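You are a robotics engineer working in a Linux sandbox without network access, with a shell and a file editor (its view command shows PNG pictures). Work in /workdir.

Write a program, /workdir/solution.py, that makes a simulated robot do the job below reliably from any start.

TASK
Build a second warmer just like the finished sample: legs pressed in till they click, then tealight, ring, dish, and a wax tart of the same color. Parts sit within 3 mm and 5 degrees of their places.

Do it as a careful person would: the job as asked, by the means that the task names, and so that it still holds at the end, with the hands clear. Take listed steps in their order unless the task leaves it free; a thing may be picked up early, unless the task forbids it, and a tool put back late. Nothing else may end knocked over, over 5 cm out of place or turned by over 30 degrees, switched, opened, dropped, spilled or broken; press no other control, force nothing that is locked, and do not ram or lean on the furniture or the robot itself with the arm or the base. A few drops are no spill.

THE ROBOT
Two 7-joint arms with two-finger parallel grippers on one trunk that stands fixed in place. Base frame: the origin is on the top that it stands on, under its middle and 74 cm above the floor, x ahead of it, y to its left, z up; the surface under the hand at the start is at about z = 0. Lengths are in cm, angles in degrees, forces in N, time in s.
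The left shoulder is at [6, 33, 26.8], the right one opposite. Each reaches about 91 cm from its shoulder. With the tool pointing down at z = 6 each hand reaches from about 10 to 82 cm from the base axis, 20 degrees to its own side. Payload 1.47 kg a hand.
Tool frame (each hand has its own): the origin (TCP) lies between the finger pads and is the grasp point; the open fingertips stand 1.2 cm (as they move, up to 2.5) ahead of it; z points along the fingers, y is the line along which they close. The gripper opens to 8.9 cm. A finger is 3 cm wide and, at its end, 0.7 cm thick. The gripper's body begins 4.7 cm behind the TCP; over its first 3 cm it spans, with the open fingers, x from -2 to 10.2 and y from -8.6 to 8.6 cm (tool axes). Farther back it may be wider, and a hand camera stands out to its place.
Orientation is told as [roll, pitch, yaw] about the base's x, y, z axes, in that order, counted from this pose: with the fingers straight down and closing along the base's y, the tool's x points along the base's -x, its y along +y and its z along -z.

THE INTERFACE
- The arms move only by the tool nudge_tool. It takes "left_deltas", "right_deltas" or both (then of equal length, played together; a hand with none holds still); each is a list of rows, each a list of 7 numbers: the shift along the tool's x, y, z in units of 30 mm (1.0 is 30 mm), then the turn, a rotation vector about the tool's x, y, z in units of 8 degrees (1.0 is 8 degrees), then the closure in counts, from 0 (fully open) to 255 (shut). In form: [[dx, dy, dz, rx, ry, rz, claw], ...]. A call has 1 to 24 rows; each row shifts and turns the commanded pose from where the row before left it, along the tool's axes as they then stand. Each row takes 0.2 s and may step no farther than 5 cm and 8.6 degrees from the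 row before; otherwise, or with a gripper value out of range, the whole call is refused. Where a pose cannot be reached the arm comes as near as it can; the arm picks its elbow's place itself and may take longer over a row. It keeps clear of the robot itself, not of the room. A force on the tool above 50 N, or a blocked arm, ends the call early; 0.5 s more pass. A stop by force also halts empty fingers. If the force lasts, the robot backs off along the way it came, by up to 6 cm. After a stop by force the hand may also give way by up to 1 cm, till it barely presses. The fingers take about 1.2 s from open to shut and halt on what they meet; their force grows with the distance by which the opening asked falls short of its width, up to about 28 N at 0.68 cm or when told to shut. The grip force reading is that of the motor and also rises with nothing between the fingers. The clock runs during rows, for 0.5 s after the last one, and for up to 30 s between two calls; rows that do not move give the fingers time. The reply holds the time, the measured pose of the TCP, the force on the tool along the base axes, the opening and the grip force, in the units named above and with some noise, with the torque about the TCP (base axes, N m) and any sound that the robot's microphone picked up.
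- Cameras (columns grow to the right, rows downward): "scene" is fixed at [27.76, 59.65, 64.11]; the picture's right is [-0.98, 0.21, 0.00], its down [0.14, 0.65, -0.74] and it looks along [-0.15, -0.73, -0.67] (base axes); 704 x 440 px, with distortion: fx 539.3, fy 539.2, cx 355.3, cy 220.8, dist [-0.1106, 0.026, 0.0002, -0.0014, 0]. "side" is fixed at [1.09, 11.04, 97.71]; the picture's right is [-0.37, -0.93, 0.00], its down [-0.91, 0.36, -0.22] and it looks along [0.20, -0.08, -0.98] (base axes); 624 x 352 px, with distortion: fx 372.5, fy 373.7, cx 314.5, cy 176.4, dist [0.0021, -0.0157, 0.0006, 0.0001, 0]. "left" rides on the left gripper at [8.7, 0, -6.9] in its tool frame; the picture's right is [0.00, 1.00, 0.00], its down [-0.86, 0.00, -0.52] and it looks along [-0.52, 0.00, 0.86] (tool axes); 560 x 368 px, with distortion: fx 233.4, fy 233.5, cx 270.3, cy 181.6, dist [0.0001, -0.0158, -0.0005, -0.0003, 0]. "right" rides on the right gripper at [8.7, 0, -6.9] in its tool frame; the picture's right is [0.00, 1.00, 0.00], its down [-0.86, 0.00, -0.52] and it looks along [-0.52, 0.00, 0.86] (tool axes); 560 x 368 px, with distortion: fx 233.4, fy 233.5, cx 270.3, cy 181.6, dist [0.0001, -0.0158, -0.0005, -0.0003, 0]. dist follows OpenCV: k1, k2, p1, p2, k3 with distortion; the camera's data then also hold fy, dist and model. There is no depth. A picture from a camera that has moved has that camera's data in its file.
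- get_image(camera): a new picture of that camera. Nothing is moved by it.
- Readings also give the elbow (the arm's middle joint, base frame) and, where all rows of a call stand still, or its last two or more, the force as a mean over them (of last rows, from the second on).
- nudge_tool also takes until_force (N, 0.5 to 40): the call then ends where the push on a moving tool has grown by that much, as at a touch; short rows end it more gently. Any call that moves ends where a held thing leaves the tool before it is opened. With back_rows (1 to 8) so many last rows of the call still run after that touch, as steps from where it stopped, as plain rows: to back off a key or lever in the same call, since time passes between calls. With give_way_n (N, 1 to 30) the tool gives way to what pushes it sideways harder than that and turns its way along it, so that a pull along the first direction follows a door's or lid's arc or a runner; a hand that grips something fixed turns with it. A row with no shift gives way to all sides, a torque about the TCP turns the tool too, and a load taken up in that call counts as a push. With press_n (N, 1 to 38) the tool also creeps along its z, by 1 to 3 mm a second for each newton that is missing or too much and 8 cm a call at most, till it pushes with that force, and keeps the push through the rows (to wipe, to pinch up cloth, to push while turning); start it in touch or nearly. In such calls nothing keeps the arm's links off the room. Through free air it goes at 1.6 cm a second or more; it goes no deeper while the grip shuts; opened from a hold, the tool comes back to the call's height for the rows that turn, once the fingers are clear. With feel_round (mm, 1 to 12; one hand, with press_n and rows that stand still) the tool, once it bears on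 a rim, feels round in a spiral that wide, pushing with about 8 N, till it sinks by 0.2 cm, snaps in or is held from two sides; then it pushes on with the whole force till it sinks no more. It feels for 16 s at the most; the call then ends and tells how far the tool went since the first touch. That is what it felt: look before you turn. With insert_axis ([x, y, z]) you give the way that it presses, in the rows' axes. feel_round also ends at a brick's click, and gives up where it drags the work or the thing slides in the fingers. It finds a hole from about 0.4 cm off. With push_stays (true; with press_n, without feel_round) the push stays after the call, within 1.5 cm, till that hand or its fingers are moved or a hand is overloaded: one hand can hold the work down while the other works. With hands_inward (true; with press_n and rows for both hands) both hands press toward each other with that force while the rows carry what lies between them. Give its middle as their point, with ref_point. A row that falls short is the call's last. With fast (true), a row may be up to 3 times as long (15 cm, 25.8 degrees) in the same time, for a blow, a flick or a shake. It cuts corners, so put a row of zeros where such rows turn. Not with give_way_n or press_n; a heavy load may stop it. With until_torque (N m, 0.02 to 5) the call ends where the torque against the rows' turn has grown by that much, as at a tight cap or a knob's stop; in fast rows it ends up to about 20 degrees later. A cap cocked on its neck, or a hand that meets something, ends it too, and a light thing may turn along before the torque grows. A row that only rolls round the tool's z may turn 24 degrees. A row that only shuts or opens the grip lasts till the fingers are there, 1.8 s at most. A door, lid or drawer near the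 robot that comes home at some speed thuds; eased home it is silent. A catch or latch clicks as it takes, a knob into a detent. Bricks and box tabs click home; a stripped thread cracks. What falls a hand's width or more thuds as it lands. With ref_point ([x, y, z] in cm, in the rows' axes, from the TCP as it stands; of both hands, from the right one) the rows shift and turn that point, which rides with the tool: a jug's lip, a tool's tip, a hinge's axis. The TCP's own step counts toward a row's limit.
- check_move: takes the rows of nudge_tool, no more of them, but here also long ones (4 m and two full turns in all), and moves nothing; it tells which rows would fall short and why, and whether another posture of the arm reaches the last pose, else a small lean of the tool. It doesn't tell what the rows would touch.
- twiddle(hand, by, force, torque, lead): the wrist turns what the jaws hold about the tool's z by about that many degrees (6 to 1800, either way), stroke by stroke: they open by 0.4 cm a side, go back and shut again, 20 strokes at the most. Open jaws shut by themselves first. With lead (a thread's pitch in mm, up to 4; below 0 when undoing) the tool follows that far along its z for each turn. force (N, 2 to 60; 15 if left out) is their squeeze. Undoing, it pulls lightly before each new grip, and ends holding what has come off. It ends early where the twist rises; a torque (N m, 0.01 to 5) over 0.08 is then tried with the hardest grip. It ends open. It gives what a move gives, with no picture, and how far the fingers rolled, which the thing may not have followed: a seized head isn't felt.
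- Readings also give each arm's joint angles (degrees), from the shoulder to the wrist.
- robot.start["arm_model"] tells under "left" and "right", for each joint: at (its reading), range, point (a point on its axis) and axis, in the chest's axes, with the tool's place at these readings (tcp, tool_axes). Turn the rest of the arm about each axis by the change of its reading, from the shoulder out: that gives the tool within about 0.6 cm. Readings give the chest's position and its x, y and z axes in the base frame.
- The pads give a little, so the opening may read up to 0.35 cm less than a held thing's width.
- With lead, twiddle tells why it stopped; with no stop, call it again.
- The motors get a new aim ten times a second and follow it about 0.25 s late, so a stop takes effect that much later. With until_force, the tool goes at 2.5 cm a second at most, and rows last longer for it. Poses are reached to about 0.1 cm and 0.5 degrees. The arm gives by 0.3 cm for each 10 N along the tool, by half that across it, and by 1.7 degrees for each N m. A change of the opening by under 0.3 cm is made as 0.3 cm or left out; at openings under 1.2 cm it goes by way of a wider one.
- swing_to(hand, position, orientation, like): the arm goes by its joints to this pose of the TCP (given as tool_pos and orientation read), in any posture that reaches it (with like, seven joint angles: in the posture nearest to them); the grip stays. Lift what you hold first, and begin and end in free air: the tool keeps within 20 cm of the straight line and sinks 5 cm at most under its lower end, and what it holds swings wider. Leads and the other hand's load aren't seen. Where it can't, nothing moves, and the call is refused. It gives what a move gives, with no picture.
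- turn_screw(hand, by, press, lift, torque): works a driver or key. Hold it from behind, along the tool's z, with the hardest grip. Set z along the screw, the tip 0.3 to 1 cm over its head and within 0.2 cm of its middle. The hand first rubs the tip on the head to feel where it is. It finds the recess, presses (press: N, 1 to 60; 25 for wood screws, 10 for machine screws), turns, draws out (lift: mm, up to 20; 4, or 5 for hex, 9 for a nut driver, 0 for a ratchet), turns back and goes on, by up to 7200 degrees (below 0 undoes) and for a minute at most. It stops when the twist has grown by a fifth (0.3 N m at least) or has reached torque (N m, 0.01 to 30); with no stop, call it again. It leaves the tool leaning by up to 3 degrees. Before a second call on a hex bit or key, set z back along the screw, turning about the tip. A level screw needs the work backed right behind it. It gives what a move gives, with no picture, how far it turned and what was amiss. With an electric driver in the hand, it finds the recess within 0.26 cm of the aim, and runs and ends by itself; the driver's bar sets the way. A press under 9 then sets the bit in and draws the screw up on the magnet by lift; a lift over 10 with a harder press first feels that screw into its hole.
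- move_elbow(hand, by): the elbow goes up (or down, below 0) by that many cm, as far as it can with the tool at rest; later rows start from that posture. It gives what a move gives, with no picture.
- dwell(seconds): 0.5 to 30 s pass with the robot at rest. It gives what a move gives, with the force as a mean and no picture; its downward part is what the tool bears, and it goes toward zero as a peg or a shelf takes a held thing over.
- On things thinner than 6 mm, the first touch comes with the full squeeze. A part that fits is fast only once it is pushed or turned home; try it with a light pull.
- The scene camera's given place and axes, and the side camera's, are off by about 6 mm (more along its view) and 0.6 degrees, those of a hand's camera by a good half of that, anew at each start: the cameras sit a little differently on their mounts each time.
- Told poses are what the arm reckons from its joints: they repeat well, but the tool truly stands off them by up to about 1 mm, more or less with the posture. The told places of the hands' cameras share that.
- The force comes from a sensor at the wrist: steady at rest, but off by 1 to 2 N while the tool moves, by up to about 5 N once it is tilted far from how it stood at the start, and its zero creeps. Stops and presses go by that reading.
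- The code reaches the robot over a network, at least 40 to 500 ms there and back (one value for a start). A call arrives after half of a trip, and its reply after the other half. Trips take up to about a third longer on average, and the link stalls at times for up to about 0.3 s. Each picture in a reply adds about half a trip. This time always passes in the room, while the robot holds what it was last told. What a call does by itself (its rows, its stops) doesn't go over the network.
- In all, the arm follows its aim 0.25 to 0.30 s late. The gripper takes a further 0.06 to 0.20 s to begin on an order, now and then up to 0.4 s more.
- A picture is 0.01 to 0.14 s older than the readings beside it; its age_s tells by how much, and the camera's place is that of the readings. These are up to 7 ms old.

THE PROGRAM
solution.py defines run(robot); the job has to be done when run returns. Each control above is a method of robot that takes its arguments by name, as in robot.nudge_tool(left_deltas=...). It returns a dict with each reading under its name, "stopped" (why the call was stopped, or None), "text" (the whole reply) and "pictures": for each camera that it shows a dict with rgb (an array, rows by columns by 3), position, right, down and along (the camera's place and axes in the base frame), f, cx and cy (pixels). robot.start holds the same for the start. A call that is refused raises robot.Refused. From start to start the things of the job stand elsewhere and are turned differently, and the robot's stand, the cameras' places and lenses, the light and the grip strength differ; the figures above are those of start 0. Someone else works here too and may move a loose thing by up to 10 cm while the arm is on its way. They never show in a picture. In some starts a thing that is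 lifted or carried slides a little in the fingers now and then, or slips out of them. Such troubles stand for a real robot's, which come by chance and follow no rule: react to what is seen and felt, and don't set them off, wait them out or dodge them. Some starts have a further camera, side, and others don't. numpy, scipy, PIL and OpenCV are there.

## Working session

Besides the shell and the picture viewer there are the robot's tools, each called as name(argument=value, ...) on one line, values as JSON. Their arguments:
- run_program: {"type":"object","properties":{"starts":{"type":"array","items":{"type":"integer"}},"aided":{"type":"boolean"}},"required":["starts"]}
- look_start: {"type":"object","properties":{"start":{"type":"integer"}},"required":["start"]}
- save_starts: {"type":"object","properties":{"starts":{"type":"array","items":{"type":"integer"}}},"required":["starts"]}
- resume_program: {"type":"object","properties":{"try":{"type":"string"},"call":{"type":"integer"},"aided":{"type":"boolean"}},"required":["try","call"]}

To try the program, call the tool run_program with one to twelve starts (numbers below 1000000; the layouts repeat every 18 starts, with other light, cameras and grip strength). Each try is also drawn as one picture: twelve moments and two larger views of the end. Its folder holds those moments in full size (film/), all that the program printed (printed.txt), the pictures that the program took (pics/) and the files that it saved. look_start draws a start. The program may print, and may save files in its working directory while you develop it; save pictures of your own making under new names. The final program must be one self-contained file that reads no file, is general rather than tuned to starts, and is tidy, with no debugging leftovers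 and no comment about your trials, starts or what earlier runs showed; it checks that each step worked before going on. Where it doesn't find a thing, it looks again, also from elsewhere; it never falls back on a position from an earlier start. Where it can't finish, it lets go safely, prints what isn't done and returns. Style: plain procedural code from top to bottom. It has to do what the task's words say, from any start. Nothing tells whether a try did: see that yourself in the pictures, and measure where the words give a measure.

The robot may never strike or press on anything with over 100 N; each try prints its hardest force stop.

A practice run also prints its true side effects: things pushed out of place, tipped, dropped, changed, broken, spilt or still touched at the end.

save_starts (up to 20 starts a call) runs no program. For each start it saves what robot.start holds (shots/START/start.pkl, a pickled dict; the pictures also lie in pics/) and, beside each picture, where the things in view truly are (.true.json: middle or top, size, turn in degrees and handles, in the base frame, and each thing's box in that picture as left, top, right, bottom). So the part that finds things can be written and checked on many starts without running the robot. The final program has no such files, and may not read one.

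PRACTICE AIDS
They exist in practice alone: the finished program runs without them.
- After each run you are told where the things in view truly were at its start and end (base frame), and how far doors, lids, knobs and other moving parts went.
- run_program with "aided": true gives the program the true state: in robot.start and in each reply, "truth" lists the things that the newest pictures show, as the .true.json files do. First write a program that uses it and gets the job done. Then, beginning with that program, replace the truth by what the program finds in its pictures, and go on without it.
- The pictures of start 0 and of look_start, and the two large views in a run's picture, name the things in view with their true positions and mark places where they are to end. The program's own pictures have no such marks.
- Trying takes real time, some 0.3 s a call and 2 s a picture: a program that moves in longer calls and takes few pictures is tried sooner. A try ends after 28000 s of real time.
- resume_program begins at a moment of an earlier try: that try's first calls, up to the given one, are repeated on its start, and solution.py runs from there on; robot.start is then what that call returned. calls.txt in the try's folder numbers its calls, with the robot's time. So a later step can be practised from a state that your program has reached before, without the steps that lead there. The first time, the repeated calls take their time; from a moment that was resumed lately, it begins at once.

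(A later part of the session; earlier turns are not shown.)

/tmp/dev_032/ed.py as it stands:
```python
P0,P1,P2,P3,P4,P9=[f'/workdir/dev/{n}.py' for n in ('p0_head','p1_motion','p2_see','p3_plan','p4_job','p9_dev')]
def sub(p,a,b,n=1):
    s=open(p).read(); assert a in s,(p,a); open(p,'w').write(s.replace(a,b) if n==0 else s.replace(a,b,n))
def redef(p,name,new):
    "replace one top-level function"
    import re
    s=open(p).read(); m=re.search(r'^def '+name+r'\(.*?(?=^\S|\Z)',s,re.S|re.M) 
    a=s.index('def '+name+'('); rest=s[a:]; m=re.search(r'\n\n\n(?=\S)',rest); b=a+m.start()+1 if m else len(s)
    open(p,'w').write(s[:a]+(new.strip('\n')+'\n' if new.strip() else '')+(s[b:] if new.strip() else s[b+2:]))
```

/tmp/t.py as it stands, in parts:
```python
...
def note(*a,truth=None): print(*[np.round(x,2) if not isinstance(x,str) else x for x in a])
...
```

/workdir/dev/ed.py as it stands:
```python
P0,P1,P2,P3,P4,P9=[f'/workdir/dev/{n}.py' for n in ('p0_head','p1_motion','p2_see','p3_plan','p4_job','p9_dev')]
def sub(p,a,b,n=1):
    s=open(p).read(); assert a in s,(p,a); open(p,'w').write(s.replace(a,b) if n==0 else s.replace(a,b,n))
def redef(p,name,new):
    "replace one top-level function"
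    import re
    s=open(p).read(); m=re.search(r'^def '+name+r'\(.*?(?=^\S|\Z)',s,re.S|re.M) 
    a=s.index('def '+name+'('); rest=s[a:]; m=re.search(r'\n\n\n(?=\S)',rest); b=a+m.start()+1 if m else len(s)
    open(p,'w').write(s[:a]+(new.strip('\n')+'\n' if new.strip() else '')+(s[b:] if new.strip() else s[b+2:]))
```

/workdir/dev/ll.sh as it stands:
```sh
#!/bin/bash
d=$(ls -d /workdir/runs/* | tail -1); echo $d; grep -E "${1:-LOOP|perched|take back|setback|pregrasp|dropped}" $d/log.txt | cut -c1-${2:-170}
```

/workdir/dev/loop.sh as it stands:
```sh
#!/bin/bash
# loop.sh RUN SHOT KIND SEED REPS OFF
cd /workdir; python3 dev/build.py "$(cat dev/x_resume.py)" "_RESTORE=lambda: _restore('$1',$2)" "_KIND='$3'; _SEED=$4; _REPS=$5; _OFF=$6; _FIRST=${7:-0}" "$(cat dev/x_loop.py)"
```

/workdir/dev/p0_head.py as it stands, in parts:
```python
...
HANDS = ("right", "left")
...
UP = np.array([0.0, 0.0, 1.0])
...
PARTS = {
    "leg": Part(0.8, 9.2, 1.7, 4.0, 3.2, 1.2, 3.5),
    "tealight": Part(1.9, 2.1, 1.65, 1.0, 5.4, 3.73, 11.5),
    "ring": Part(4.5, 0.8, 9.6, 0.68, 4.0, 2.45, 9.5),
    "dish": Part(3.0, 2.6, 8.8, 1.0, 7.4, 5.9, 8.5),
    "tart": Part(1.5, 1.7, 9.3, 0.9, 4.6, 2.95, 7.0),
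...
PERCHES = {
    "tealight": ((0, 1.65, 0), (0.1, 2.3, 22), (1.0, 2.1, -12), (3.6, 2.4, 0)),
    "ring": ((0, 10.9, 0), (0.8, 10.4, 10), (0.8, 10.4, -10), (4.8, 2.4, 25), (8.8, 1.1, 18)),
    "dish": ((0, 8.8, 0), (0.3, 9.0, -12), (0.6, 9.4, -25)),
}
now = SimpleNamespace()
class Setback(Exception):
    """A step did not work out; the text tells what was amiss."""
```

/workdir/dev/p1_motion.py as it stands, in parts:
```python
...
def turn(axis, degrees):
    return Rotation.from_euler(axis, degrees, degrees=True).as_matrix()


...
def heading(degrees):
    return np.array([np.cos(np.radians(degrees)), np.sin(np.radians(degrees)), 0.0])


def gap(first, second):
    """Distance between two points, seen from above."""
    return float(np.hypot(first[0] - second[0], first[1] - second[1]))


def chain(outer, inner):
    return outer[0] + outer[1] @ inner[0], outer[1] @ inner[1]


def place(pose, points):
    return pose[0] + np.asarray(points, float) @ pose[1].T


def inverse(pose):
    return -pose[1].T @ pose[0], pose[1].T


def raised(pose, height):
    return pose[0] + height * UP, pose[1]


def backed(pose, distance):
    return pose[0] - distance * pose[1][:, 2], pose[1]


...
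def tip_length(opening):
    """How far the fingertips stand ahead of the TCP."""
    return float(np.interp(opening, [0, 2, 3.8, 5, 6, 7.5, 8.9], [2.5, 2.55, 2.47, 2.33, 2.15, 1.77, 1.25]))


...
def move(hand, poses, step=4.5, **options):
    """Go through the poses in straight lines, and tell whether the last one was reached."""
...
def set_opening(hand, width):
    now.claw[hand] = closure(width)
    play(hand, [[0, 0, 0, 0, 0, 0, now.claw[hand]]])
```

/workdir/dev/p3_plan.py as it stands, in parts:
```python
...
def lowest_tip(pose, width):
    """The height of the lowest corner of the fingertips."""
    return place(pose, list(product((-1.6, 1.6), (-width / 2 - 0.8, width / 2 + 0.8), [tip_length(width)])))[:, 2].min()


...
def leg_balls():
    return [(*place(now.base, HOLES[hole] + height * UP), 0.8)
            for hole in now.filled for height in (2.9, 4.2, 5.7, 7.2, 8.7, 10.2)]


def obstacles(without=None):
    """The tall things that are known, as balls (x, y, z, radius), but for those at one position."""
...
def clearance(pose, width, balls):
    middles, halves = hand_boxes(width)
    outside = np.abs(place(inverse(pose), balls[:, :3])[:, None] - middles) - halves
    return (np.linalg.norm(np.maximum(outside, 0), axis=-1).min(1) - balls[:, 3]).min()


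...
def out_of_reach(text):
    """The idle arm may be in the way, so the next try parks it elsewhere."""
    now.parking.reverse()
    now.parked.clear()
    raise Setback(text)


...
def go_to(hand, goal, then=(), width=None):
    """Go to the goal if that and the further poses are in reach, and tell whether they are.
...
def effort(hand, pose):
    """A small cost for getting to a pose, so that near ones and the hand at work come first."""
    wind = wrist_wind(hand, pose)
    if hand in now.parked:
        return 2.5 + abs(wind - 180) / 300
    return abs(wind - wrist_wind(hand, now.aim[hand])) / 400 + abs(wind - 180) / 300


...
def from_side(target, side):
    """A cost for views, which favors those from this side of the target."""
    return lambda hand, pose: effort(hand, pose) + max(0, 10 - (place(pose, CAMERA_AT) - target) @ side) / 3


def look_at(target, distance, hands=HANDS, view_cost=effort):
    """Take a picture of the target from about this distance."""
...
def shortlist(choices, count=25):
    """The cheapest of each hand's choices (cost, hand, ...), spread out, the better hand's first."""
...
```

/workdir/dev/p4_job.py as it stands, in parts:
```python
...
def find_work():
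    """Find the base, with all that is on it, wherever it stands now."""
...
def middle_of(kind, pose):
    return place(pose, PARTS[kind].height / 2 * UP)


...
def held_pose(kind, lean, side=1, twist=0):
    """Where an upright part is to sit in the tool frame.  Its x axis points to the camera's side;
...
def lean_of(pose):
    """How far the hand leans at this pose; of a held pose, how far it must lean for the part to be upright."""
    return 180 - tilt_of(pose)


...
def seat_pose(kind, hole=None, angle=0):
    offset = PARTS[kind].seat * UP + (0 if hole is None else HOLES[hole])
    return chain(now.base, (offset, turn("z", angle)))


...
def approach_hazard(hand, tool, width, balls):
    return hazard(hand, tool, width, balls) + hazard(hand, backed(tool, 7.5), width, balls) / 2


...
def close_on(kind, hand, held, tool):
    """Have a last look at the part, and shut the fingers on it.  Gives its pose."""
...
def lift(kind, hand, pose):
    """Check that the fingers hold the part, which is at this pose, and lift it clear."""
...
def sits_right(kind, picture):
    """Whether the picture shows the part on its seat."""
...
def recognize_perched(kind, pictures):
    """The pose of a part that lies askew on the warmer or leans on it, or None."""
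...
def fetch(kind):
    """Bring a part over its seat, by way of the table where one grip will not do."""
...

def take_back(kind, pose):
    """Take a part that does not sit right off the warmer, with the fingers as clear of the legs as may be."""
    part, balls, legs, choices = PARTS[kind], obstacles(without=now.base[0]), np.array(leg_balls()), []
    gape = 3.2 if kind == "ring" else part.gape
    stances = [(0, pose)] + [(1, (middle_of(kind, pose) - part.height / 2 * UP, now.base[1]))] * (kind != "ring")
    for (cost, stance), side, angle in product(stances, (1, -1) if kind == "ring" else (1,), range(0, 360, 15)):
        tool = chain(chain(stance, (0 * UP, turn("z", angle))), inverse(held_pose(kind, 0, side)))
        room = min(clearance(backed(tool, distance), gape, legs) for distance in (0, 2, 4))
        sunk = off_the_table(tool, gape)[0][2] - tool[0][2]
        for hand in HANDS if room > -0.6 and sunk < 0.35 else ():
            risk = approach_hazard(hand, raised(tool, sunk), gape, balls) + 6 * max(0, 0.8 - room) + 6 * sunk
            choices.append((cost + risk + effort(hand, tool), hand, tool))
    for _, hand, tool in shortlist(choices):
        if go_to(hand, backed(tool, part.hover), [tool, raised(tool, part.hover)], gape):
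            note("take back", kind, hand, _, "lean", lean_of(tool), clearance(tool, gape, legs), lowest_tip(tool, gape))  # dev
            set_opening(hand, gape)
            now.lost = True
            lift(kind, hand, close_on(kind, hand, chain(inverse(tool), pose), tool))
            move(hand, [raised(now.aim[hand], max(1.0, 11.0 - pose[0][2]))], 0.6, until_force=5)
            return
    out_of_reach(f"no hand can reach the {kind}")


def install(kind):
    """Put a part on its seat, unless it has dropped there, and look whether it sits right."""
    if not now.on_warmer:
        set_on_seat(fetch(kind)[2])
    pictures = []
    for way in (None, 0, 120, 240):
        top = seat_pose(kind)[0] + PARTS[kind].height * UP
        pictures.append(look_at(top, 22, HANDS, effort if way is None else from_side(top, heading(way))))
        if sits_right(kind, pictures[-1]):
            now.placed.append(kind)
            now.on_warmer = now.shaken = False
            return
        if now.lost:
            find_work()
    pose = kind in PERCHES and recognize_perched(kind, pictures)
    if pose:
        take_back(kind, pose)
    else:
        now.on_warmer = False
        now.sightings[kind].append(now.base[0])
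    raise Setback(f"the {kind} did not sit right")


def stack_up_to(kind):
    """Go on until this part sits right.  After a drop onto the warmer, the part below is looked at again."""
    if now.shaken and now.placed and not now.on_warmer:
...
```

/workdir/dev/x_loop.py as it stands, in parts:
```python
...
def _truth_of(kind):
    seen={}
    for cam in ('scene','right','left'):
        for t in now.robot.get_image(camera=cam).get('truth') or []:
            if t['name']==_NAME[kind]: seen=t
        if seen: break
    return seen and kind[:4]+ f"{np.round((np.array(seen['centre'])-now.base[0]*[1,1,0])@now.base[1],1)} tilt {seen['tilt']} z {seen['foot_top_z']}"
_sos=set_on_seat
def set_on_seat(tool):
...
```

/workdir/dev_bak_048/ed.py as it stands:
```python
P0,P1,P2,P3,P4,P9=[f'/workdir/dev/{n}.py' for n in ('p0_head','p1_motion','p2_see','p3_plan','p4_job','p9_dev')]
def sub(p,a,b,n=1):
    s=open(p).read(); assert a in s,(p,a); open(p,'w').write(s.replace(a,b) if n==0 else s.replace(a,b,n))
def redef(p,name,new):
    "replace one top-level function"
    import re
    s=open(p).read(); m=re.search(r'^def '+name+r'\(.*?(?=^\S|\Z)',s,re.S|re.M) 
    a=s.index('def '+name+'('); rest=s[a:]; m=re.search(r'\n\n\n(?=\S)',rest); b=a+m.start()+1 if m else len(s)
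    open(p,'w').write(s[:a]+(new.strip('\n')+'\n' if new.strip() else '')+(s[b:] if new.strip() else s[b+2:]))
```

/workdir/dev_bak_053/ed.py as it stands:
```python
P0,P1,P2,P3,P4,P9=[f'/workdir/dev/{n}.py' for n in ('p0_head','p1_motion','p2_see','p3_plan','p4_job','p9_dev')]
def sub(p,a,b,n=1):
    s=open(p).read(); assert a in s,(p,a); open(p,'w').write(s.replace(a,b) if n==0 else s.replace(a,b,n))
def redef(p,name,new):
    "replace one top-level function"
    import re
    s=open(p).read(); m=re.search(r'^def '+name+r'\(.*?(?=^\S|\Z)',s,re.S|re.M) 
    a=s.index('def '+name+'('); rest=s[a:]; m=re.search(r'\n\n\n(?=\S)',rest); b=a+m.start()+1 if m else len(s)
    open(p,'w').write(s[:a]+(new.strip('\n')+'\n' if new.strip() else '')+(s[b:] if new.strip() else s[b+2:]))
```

```bash
cd /workdir; ls runs | tail -2; grep -E "pregrasp|load|set down|take back|seated" runs/067_start191/log.txt | grep -v "seated ring 0.[0-3]" | cut -c1-175 | head -48; awk '$1>805 && $1<830' runs/067_start191/moves.txt | cut -c1-170
```

```text
066_start191
067_start191
543 #16 take back ring left 2.48 lean 25.20 0.43 2.12 
544 #17 pregrasp ring 0.39 [21.92 -11.59 2.69]  | err [0.12 0.31 0.09] tilt 25 yaw 115
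592 #24 take back ring left 6.28 lean 25.16 0.39 2.14 
593 #25 pregrasp ring 0.64 [21.99 -11.58 2.67]  | err [0.19 0.32 0.07] tilt 25 yaw 115
648 #32 take back ring left 7.22 lean 25.02 -0.40 2.59 
649 #33 pregrasp ring 0.52 [21.95 -11.57 2.66]  | err [0.15 0.33 0.06] tilt 25 yaw 115
673 #34 load ring 0.86 [0.06 0.19 -0.20] in tool [-0.01 3.10 2.88] [22.06 8.20 9.33]  | err [0.06 0.10 0.03] tilt 1 yaw 45
681 #34 set down ring left 0.30 [22.00 8.00 0.00] 
690 #35 seated tealight 0.54 [0.03 -0.07 0.01] 2.20 [24.25 -8.09 1.71]  | err [0.05 0.11 0.06] tilt 0 yaw 70
702 #37 pregrasp ring 0.97 [21.96 8.14 0.09]  | err [0.06 0.14 0.09] tilt 0 yaw 45
716 #38 load ring 0.84 [0.03 0.06 -0.09] in tool [-0.15 -3.25 2.74] [24.31 -7.96 18.99]  | err [0.01 0.14 0.09] tilt 0 yaw 96
734 #39 seated ring 0.83 [-0.00 -0.02 0.03] 0.81 [24.21 -7.98 9.63]  | err [0.01 0.12 0.03] tilt 0 yaw 95
739 #40 pregrasp ring 0.83 [24.23 -8.00 9.64]  | err [0.03 0.10 0.04] tilt 0 yaw 95
753 #41 load ring 0.85 [-0.02 0.02 0.01] in tool [-0.10 3.19 2.69] [24.18 -7.89 19.07]  | err [-0.02 0.11 0.07] tilt 0 yaw 95
772 #42 seated ring 0.50 [0.79 0.52 0.11] 7.34 [25.00 -7.41 9.74]  | err [0.10 0.89 -1.16] tilt 0 yaw 85
776 #43 seated ring 0.47 [-0.22 -0.07 0.08] 5.27 [24.22 -7.94 9.67]  | err [-0.68 0.36 -1.23] tilt 0 yaw 85
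805 #47 take back ring left 0.13 lean 0.15 0.87 11.11 
806 #48 pregrasp ring 0.75 [24.96 -8.12 10.97]  | err [0.06 0.18 0.07] tilt 0 yaw 85
826 #49 load ring 0.93 [0.09 0.15 -0.06] in tool [-0.01 -3.44 2.78] [34.14 28.04 9.48]  | err [0.04 0.14 0.08] tilt 1 yaw 49
828 #49 set down ring left 7.09 [34.00 28.00 0.00] 
837 #50 seated tealight 0.80 [-0.07 -0.07 -0.02] 2.17 [24.14 -8.05 1.70]  | err [0.04 0.05 0.05] tilt 0 yaw 69
850 #52 pregrasp ring 0.94 [34.17 28.46 0.06]  | err [0.07 0.16 0.06] tilt 0 yaw 53
864 #53 load ring 0.85 [-0.09 0.15 -0.02] in tool [-0.14 3.19 2.71] [24.26 -7.84 19.13]  | err [-0.04 0.16 0.03] tilt 0 yaw 96
881 #54 seated ring 0.86 [0.01 0.00 0.02] 0.84 [24.20 -7.92 9.62]  | err [0.00 0.18 0.02] tilt 0 yaw 95
886 #55 pregrasp ring 0.79 [24.22 -7.95 9.66]  | err [0.02 0.15 0.06] tilt 0 yaw 95
900 #56 load ring 0.85 [-0.01 0.05 -0.01] in tool [-0.10 3.19 2.70] [24.15 -7.80 19.10]  | err [-0.05 0.10 0.00] tilt 0 yaw 94
942 #61 seated tealight 0.76 [-0.03 -0.09 -0.01] 1.13 [24.23 -8.00 1.71] 
957 #63 pregrasp ring 0.95 [33.24 -17.20 0.12] 
971 #64 load ring 0.84 [-0.03 0.11 -0.08] in tool [-0.16 -3.22 2.82] [24.21 -7.91 19.12]  | err [0.01 0.19 0.02] tilt 180 yaw 36
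989 #65 seated ring 0.86 [-0.02 -0.00 0.01] 0.75 [24.21 -7.84 9.63]  | err [0.01 0.16 0.03] tilt 180 yaw 35
994 #66 pregrasp ring 0.77 [24.22 -7.87 9.65]  | err [0.02 0.13 0.05] tilt 180 yaw 35
1007 #67 load ring 0.84 [-0.02 0.08 -0.08] in tool [-0.06 3.18 2.75] [24.20 -7.71 19.14]  | err [0.00 0.09 0.04] tilt 180 yaw 30
1022 #68 seated ring 0.57 [0.26 0.57 0.18] 9.55 [24.41 -7.25 9.79]  | err [-0.19 0.55 -0.71] tilt 169 yaw 41
1030 #70 seated ring 0.57 [0.04 0.29 0.15] 8.44 [24.20 -7.44 9.73]  | err [-0.40 0.36 -0.77] tilt 169 yaw 41
1045 #72 seated ring 0.59 [0.55 0.53 0.14] 9.26 [24.73 -7.21 9.78]  | err [0.13 0.59 -0.72] tilt 169 yaw 41
1049 #72 take back ring left 0.11 lean 11.43 1.03 10.34 
1050 #73 pregrasp ring 0.78 [24.65 -7.76 10.59]  | err [0.05 0.04 0.09] tilt 169 yaw 41
1074 #74 load ring 0.85 [-0.00 0.13 0.05] in tool [-0.15 -3.17 2.67] [46.04 4.07 9.50]  | err [0.04 0.17 0.10] tilt 179 yaw 15
1081 #74 set down ring left 0.70 [46.00 4.00 0.00] 
1089 #75 seated tealight 0.69 [-0.06 -0.04 -0.01] 1.31 [24.20 -7.70 1.66]  | err [-0.00 0.20 0.01] tilt 0 yaw 70
1104 #77 pregrasp ring 0.93 [45.98 4.08 0.10]  | err [0.08 0.08 0.10] tilt 180 yaw 15
1118 #78 load ring 0.87 [0.03 0.19 -0.03] in tool [-0.12 3.18 2.68] [24.31 -7.47 19.11]  | err [0.01 0.13 0.01] tilt 180 yaw 34
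1135 #79 seated ring 0.86 [-0.00 -0.01 0.02] 0.86 [24.21 -7.66 9.57]  | err [0.01 0.24 -0.03] tilt 180 yaw 35
1140 #80 pregrasp ring 0.78 [24.24 -7.70 9.61]  | err [0.04 0.20 0.01] tilt 180 yaw 35
1154 #81 load ring 0.83 [0.02 0.06 0.04] in tool [-0.10 3.15 2.55] [24.22 -7.56 19.05]  | err [0.02 0.14 0.05] tilt 180 yaw 35
1216 #86 take back ring right 5.69 lean 25.41 0.30 0.51 
1217 #87 pregrasp ring 0.64 [23.85 -2.85 2.36]  | err [0.15 -0.15 0.06] tilt 155 yaw 2
1239 #88 load ring 0.90 [0.04 -0.01 -0.06] in tool [0.01 -3.21 2.68] [22.02 16.00 9.44]  | err [0.02 0.00 -0.06] tilt 179 yaw 45
805.8 left 1 {} [21.77, -7.86, 23.16] [0.3, -0.1, 85.3] F [0.4, -0.5, -0.3] w 3.19 q56 3 63 el 57  
809.8 left 4 {'until_force': 6} [21.67, -7.9, 16.11] [-0.1, -0.2, 85.2] F [0.8, -0.9, -0.3] w 3.19 q56 0 51 el 56  
811.3 left 4 {'until_force': 5} [21.69, -7.85, 14.2] [-0.1, -0.2, 85.3] F [0.6, -0.5, -0.3] w 3.19 q56 -1 48 el 56  
813.2 left 6 {'until_force': 4} [21.7, -7.89, 13.66] [-0.1, -0.2, 84.8] F [0.6, -0.5, -0.4] w 3.19 q56 -1 47 el 56  
814.6 left 1 {} [21.7, -7.89, 13.68] [-0.1, -0.2, 84.8] F [0.5, -0.4, 0.0] w 2.45 q56 -1 47 el 56  
815.9 left 3 {} [21.67, -7.85, 16.69] [0.0, -0.2, 84.8] F [0.4, -0.6, -1.3] w 2.45 q56 1 52 el 56  
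817.1 left 2 {'until_force': 5} [21.75, -7.89, 17.66] [-0.1, -0.2, 84.8] F [0.7, -0.6, -1.4] w 2.45 q56 1 54 el 56  
818.6 left 4 {} [21.76, -7.82, 22.71] [0.0, -0.2, 84.8] F [0.3, -0.6, -1.3] w 2.45 q56 3 62 el 56  
818.6 check left 1 [21.8 -7.9 28. ] 84.8 [28] every row is in reach
818.6 check left 6 [33.2 24.8  1.9] -195.3 [23, 19, 16, 12, 12, 2] every row is in reach
824.6 left 13 {} [33.01, 24.92, 12.13] [0.0, -0.2, 165.0] F [0.8, -0.1, -1.4] w 2.45 q56 1 46 el 55  
825.5 left 1 {'until_force': 7} [33.21, 24.73, 12.26] [0.0, 0.3, 164.4] F [0.5, -0.6, -1.2] w 2.45 q56 1 46 el 55  
827.8 left 14 {'until_force': 4} [33.18, 24.7, 9.67] [0.0, 0.3, 163.2] F [0.5, -0.6, -0.3] w 0.0 q56 1 40 el 56  stopped in row 5 (left hand): the held thing left the too
829.3 left 1 {} [33.17, 24.7, 9.67] [0.0, 0.3, 163.2] F [0.5, -0.5, -0.3] w 3.19 q56 1 40 el 56  
```

```bash
cd /workdir; python3 - <<'EOF'
import sys; sys.path.insert(0,'dev')
from ed import *
redef(P4,'take_back','''
def sinkage(tool, gape):
    """How far the fingertips would be in the table or in the base at this pose."""
    across = np.outer((-1, 1), (gape / 2, gape / 2 + 0.7)).ravel()
    tips = place(tool, list(product((-1.5, 0, 1.5), across, [tip_length(gape)])))
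    return max(0, *(0.12 + 2.4 * (gap(tip, now.base[0]) < 5.5) - tip[2] for tip in tips))


def take_back(kind, pose):
    """Take a part that does not sit right off the warmer, with the fingers as clear of the legs as may be."""
    part, balls, legs, choices = PARTS[kind], obstacles(without=now.base[0]), np.array(leg_balls()), []
    gape = 3.2 if kind == "ring" else part.gape
    stances = [(0, pose)] + [(1, (middle_of(kind, pose) - part.height / 2 * UP, now.base[1]))] * (kind != "ring")
    for (cost, stance), side, angle in product(stances, (1, -1) if kind == "ring" else (1,), range(0, 360, 15)):
        tool = chain(chain(stance, (0 * UP, turn("z", angle))), inverse(held_pose(kind, 0, side)))
        room, sunk = min(clearance(backed(tool, distance), gape, legs) for distance in (0, 2, 4)), sinkage(tool, gape)
        cost, tool = cost + 6 * max(0, 0.8 - room) + 8 * sunk, raised(tool, min(sunk, 0.3))
        for hand in HANDS if room > -0.6 else ():
            choices.append((cost + approach_hazard(hand, tool, gape, balls) + effort(hand, tool), hand, tool))
    for _, hand, tool in shortlist(choices):
        if go_to(hand, backed(tool, part.hover), [tool, raised(tool, part.hover)], gape):
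            note("take back", kind, hand, _, "lean", lean_of(tool), clearance(tool, gape, legs), lowest_tip(tool, gape), sinkage(tool, gape))  # dev
            set_opening(hand, gape)
            now.lost = True
            lift(kind, hand, close_on(kind, hand, chain(inverse(tool), pose), tool))
            move(hand, [raised(now.aim[hand], max(1.0, 11.0 - pose[0][2]))], 0.6, until_force=5)
            return
    out_of_reach(f"no hand can reach the {kind}")
''')
redef(P4,'install','''
def install(kind):
    """Put a part on its seat and look whether it sits right.  One that is on the warmer already
    has not been felt into its seat, so it has to look right from two sides."""
    pictures, doubts = [], 1 + now.on_warmer
    if not now.on_warmer:
        set_on_seat(fetch(kind)[2])
    for way in [None] * (doubts == 1) + [0, 120, 240]:
        top = seat_pose(kind)[0] + PARTS[kind].height * UP
        pictures.append(look_at(top, 22, HANDS, effort if way is None else from_side(top, heading(way))))
        doubts -= sits_right(kind, pictures[-1])
        if not doubts:
            now.placed.append(kind)
            now.on_warmer = now.shaken = False
            return
        if now.lost:
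            find_work()
    pose = kind in PERCHES and recognize_perched(kind, pictures)
    if pose:
        take_back(kind, pose)
    else:
        now.on_warmer = False
        now.sightings[kind].append(now.base[0])
    raise Setback(f"the {kind} did not sit right")
''')
sub('/workdir/dev/x_loop.py',"return seen and kind[:4]+","return seen and kind[:4]+")
EOF
for k in tealight ring dish tart; do echo -n "$k: "; grep -h "seated $k" runs/04[9]_*/log.txt runs/05[01]_*/log.txt runs/03[5-7]_*/log.txt | awk '{print $5}' | sort -n | head -12 | tr '\n' ' '; echo; done; dev/loop.sh 055_start191 34 dish 4 6 0.3
```

```text
tealight: 0.51 0.51 0.52 0.53 0.55 0.55 0.55 0.56 0.56 0.56 0.57 0.57 
ring: 0.12 0.13 0.14 0.65 0.66 0.68 0.70 0.71 0.74 0.77 0.77 0.77 
dish: 0.82 0.83 0.83 0.85 0.86 0.87 0.87 0.87 0.89 0.89 0.90 0.90 
tart: 0.61 0.64 0.65 0.68 0.71 0.71 0.74 0.74 0.75 0.77 0.77 0.79 
2109 lines
```

resume_program(try="055_start191", call=253, aided=true)

```text
start 191: the program ran to its end; ended at 697 s after 241 calls; force stops 1, the hardest at 50 N; side effects: none; picture: runs/068_start191/film.png
truly, at the start (base frame, cm): warmer base middle [24.2, -8.1, 1.2], turned 5.0 degrees; tall tealight middle [24.8, 5.4, 1.1], turned -36.0 degrees; warmer ring middle [38.1, -26.7, 0.4], turned 52.0 degrees; warmer dish middle [23.6, -46.9, 1.3], turned 127.0 degrees; pink wax tart middle [52.5, 12.6, 0.9], turned -79.0 degrees; brass leg middle [33.1, 16.3, 5.9], turned -79.0 degrees; brass leg middle [34.0, 11.4, 5.9], turned -79.0 degrees; brass leg middle [35.0, 6.5, 5.9], turned -79.0 degrees; leg block middle [34.0, 11.4, 1.0], turned -79.0 degrees; sample warmer middle [45.0, -12.0, 7.7], turned -90.0 degrees; green wax tart middle [34.0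, -37.0, 0.9], turned -90.0 degrees; ring rest middle [26.5, -27.0, 0.5], turned -90.0 degrees; leaflet middle [55.6, -50.0, 13.3], turned 90.0 degrees; teal party t-shirt middle [76.4, 23.0, 0.2], its own corners (two of the hem, then the upper outer ends) [[99.5, 39.7, 0.2], [99.5, 6.4, 0.2], [64.9, -2.2, 0.3], [64.9, 48.2, 0.3]], the middle of its top edge [56.1, 23.0, 0.2], 100% lying open; carousel turntable middle [73.0, -22.0, 10.3], turned 90.0 degrees
truly, at the end (base frame, cm): warmer base middle [24.2, -8.1, 1.2], turned 5.0 degrees; tall tealight middle [24.2, -8.1, 2.7], turned -16.0 degrees; warmer ring middle [24.2, -8.1, 10.0], turned 5.0 degrees; warmer dish middle [24.2, -8.1, 10.1], turned -131.0 degrees; pink wax tart middle [52.5, 12.6, 0.9], turned -79.0 degrees; brass leg middle [23.9, -4.5, 6.3], turned -44.0 degrees; brass leg middle [21.2, -10.2, 6.3], turned -134.0 degrees; brass leg middle [27.4, -9.6, 6.3], turned -105.0 degrees; sample warmer middle [45.0, -12.0, 7.7], turned -90.0 degrees; leg block middle [34.0, 11.4, 1.0], turned -79.0 degrees; ring rest middle [26.5, -27.0, 0.5], turned -90.0 degrees; green wax tart middle [34.0, -37.0, 0.9], turned -90.0 degrees
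```

```bash
cd /workdir; dev/ll.sh "LOOP|perched|take back|setback|dropped|set down" 150
```

```text
/workdir/runs/068_start191
477 #11 LOOP drop h 8.50 off [-0.05 0.50] rot [5.27 -13.13 -0.05] -> dish[-0.1 -0.1 10.1] tilt 0 z [8.8, 11.4] 
477 #11 setback the dish slipped out of the fingers 
492 #13 LOOP end True 60 s dish[-0.  -0.1 10.1] tilt 0 z [8.8, 11.4] ring[ 0. -0. 10.] tilt 0 z [9.6, 10.4] 
517 #15 LOOP drop h 8.50 off [0.04 -0.48] rot [1.93 1.88 15.76] -> dish[-0.  -0.  10.1] tilt 0 z [8.8, 11.4] 
517 #15 setback the dish slipped out of the fingers 
532 #17 LOOP end True 26 s dish[-0.  -0.1 10.1] tilt 0 z [8.8, 11.4] ring[-0.  -0.1 10. ] tilt 0 z [9.6, 10.4] 
558 #19 LOOP drop h 7.09 off [-0.45 0.68] rot [-15.33 8.81 -3.30] -> dish[-0.1  0.  10.1] tilt 0 z [8.8, 11.4] 
558 #19 setback the dish slipped out of the fingers 
574 #21 LOOP end True 26 s dish[-0.1  0.  10.1] tilt 0 z [8.8, 11.4] ring[-0.1 -0.1 10. ] tilt 0 z [9.6, 10.4] 
599 #23 LOOP drop h 6.52 off [-0.20 0.11] rot [-0.88 11.86 -18.30] -> dish[-0.  -0.  10.1] tilt 0 z [8.8, 11.4] 
599 #23 setback the dish slipped out of the fingers 
614 #25 LOOP end True 25 s dish[-0.  -0.  10.1] tilt 0 z [8.8, 11.4] ring[-0.1 -0.1 10. ] tilt 0 z [9.6, 10.4] 
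640 #27 LOOP drop h 8.22 off [0.23 -0.64] rot [-2.75 1.68 -14.84] -> dish[-0.2  0.2 10.1] tilt 0 z [8.8, 11.4] 
640 #27 setback the dish slipped out of the fingers 
654 #29 LOOP end True 24 s dish[-0.1 -0.  10.1] tilt 0 z [8.8, 11.4] ring[-0.  -0.1 10. ] tilt 0 z [9.6, 10.4] 
681 #31 LOOP drop h 3.59 off [0.30 0.29] rot [-4.70 -3.82 -1.22] -> dish[-0.1  0.  10.1] tilt 0 z [8.8, 11.4] 
681 #31 setback the dish slipped out of the fingers 
696 #33 LOOP end True 27 s dish[-0.1 -0.  10.1] tilt 0 z [8.8, 11.4] ring[-0.1 -0.  10. ] tilt 0 z [9.6, 10.4] 
```

```bash
cd /workdir; ls runs | tail -1; grep -n -B4 -A3 "above 50\|blocked" runs/068_start191/moves.txt | cut -c1-260
```

```text
068_start191
```

```bash
cd /workdir && ls dev runs | tail -60 && wc -l dev/p*.py && grep -n -i "stopped\|force" runs/068_start191/calls.txt | head -20
```

```text
049_start149
049_start150
049_start151
049_start152
049_start153
049_start154
049_start155
050_start156
050_start157
050_start158
050_start159
050_start160
050_start161
050_start162
050_start163
050_start164
050_start165
050_start166
050_start167
051_start168
051_start169
051_start170
051_start171
051_start172
051_start173
051_start174
051_start175
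051_start176
051_start177
051_start178
051_start179
052_start172
053_start172
054_start180
054_start181
054_start182
054_start183
054_start184
054_start185
054_start186
054_start187
054_start188
054_start189
054_start190
054_start191
055_start189
055_start191
056_start191
057_start191
058_start191
059_start191
060_start191
061_start191
062_start191
063_start191
064_start191
065_start191
066_start191
067_start191
068_start191
  119 dev/p0_head.py
  169 dev/p1_motion.py
  370 dev/p2_see.py
  317 dev/p3_plan.py
  983 dev/p4_job.py
   66 dev/p9_dev.py
   12 dev/pics.py
 2036 total
```

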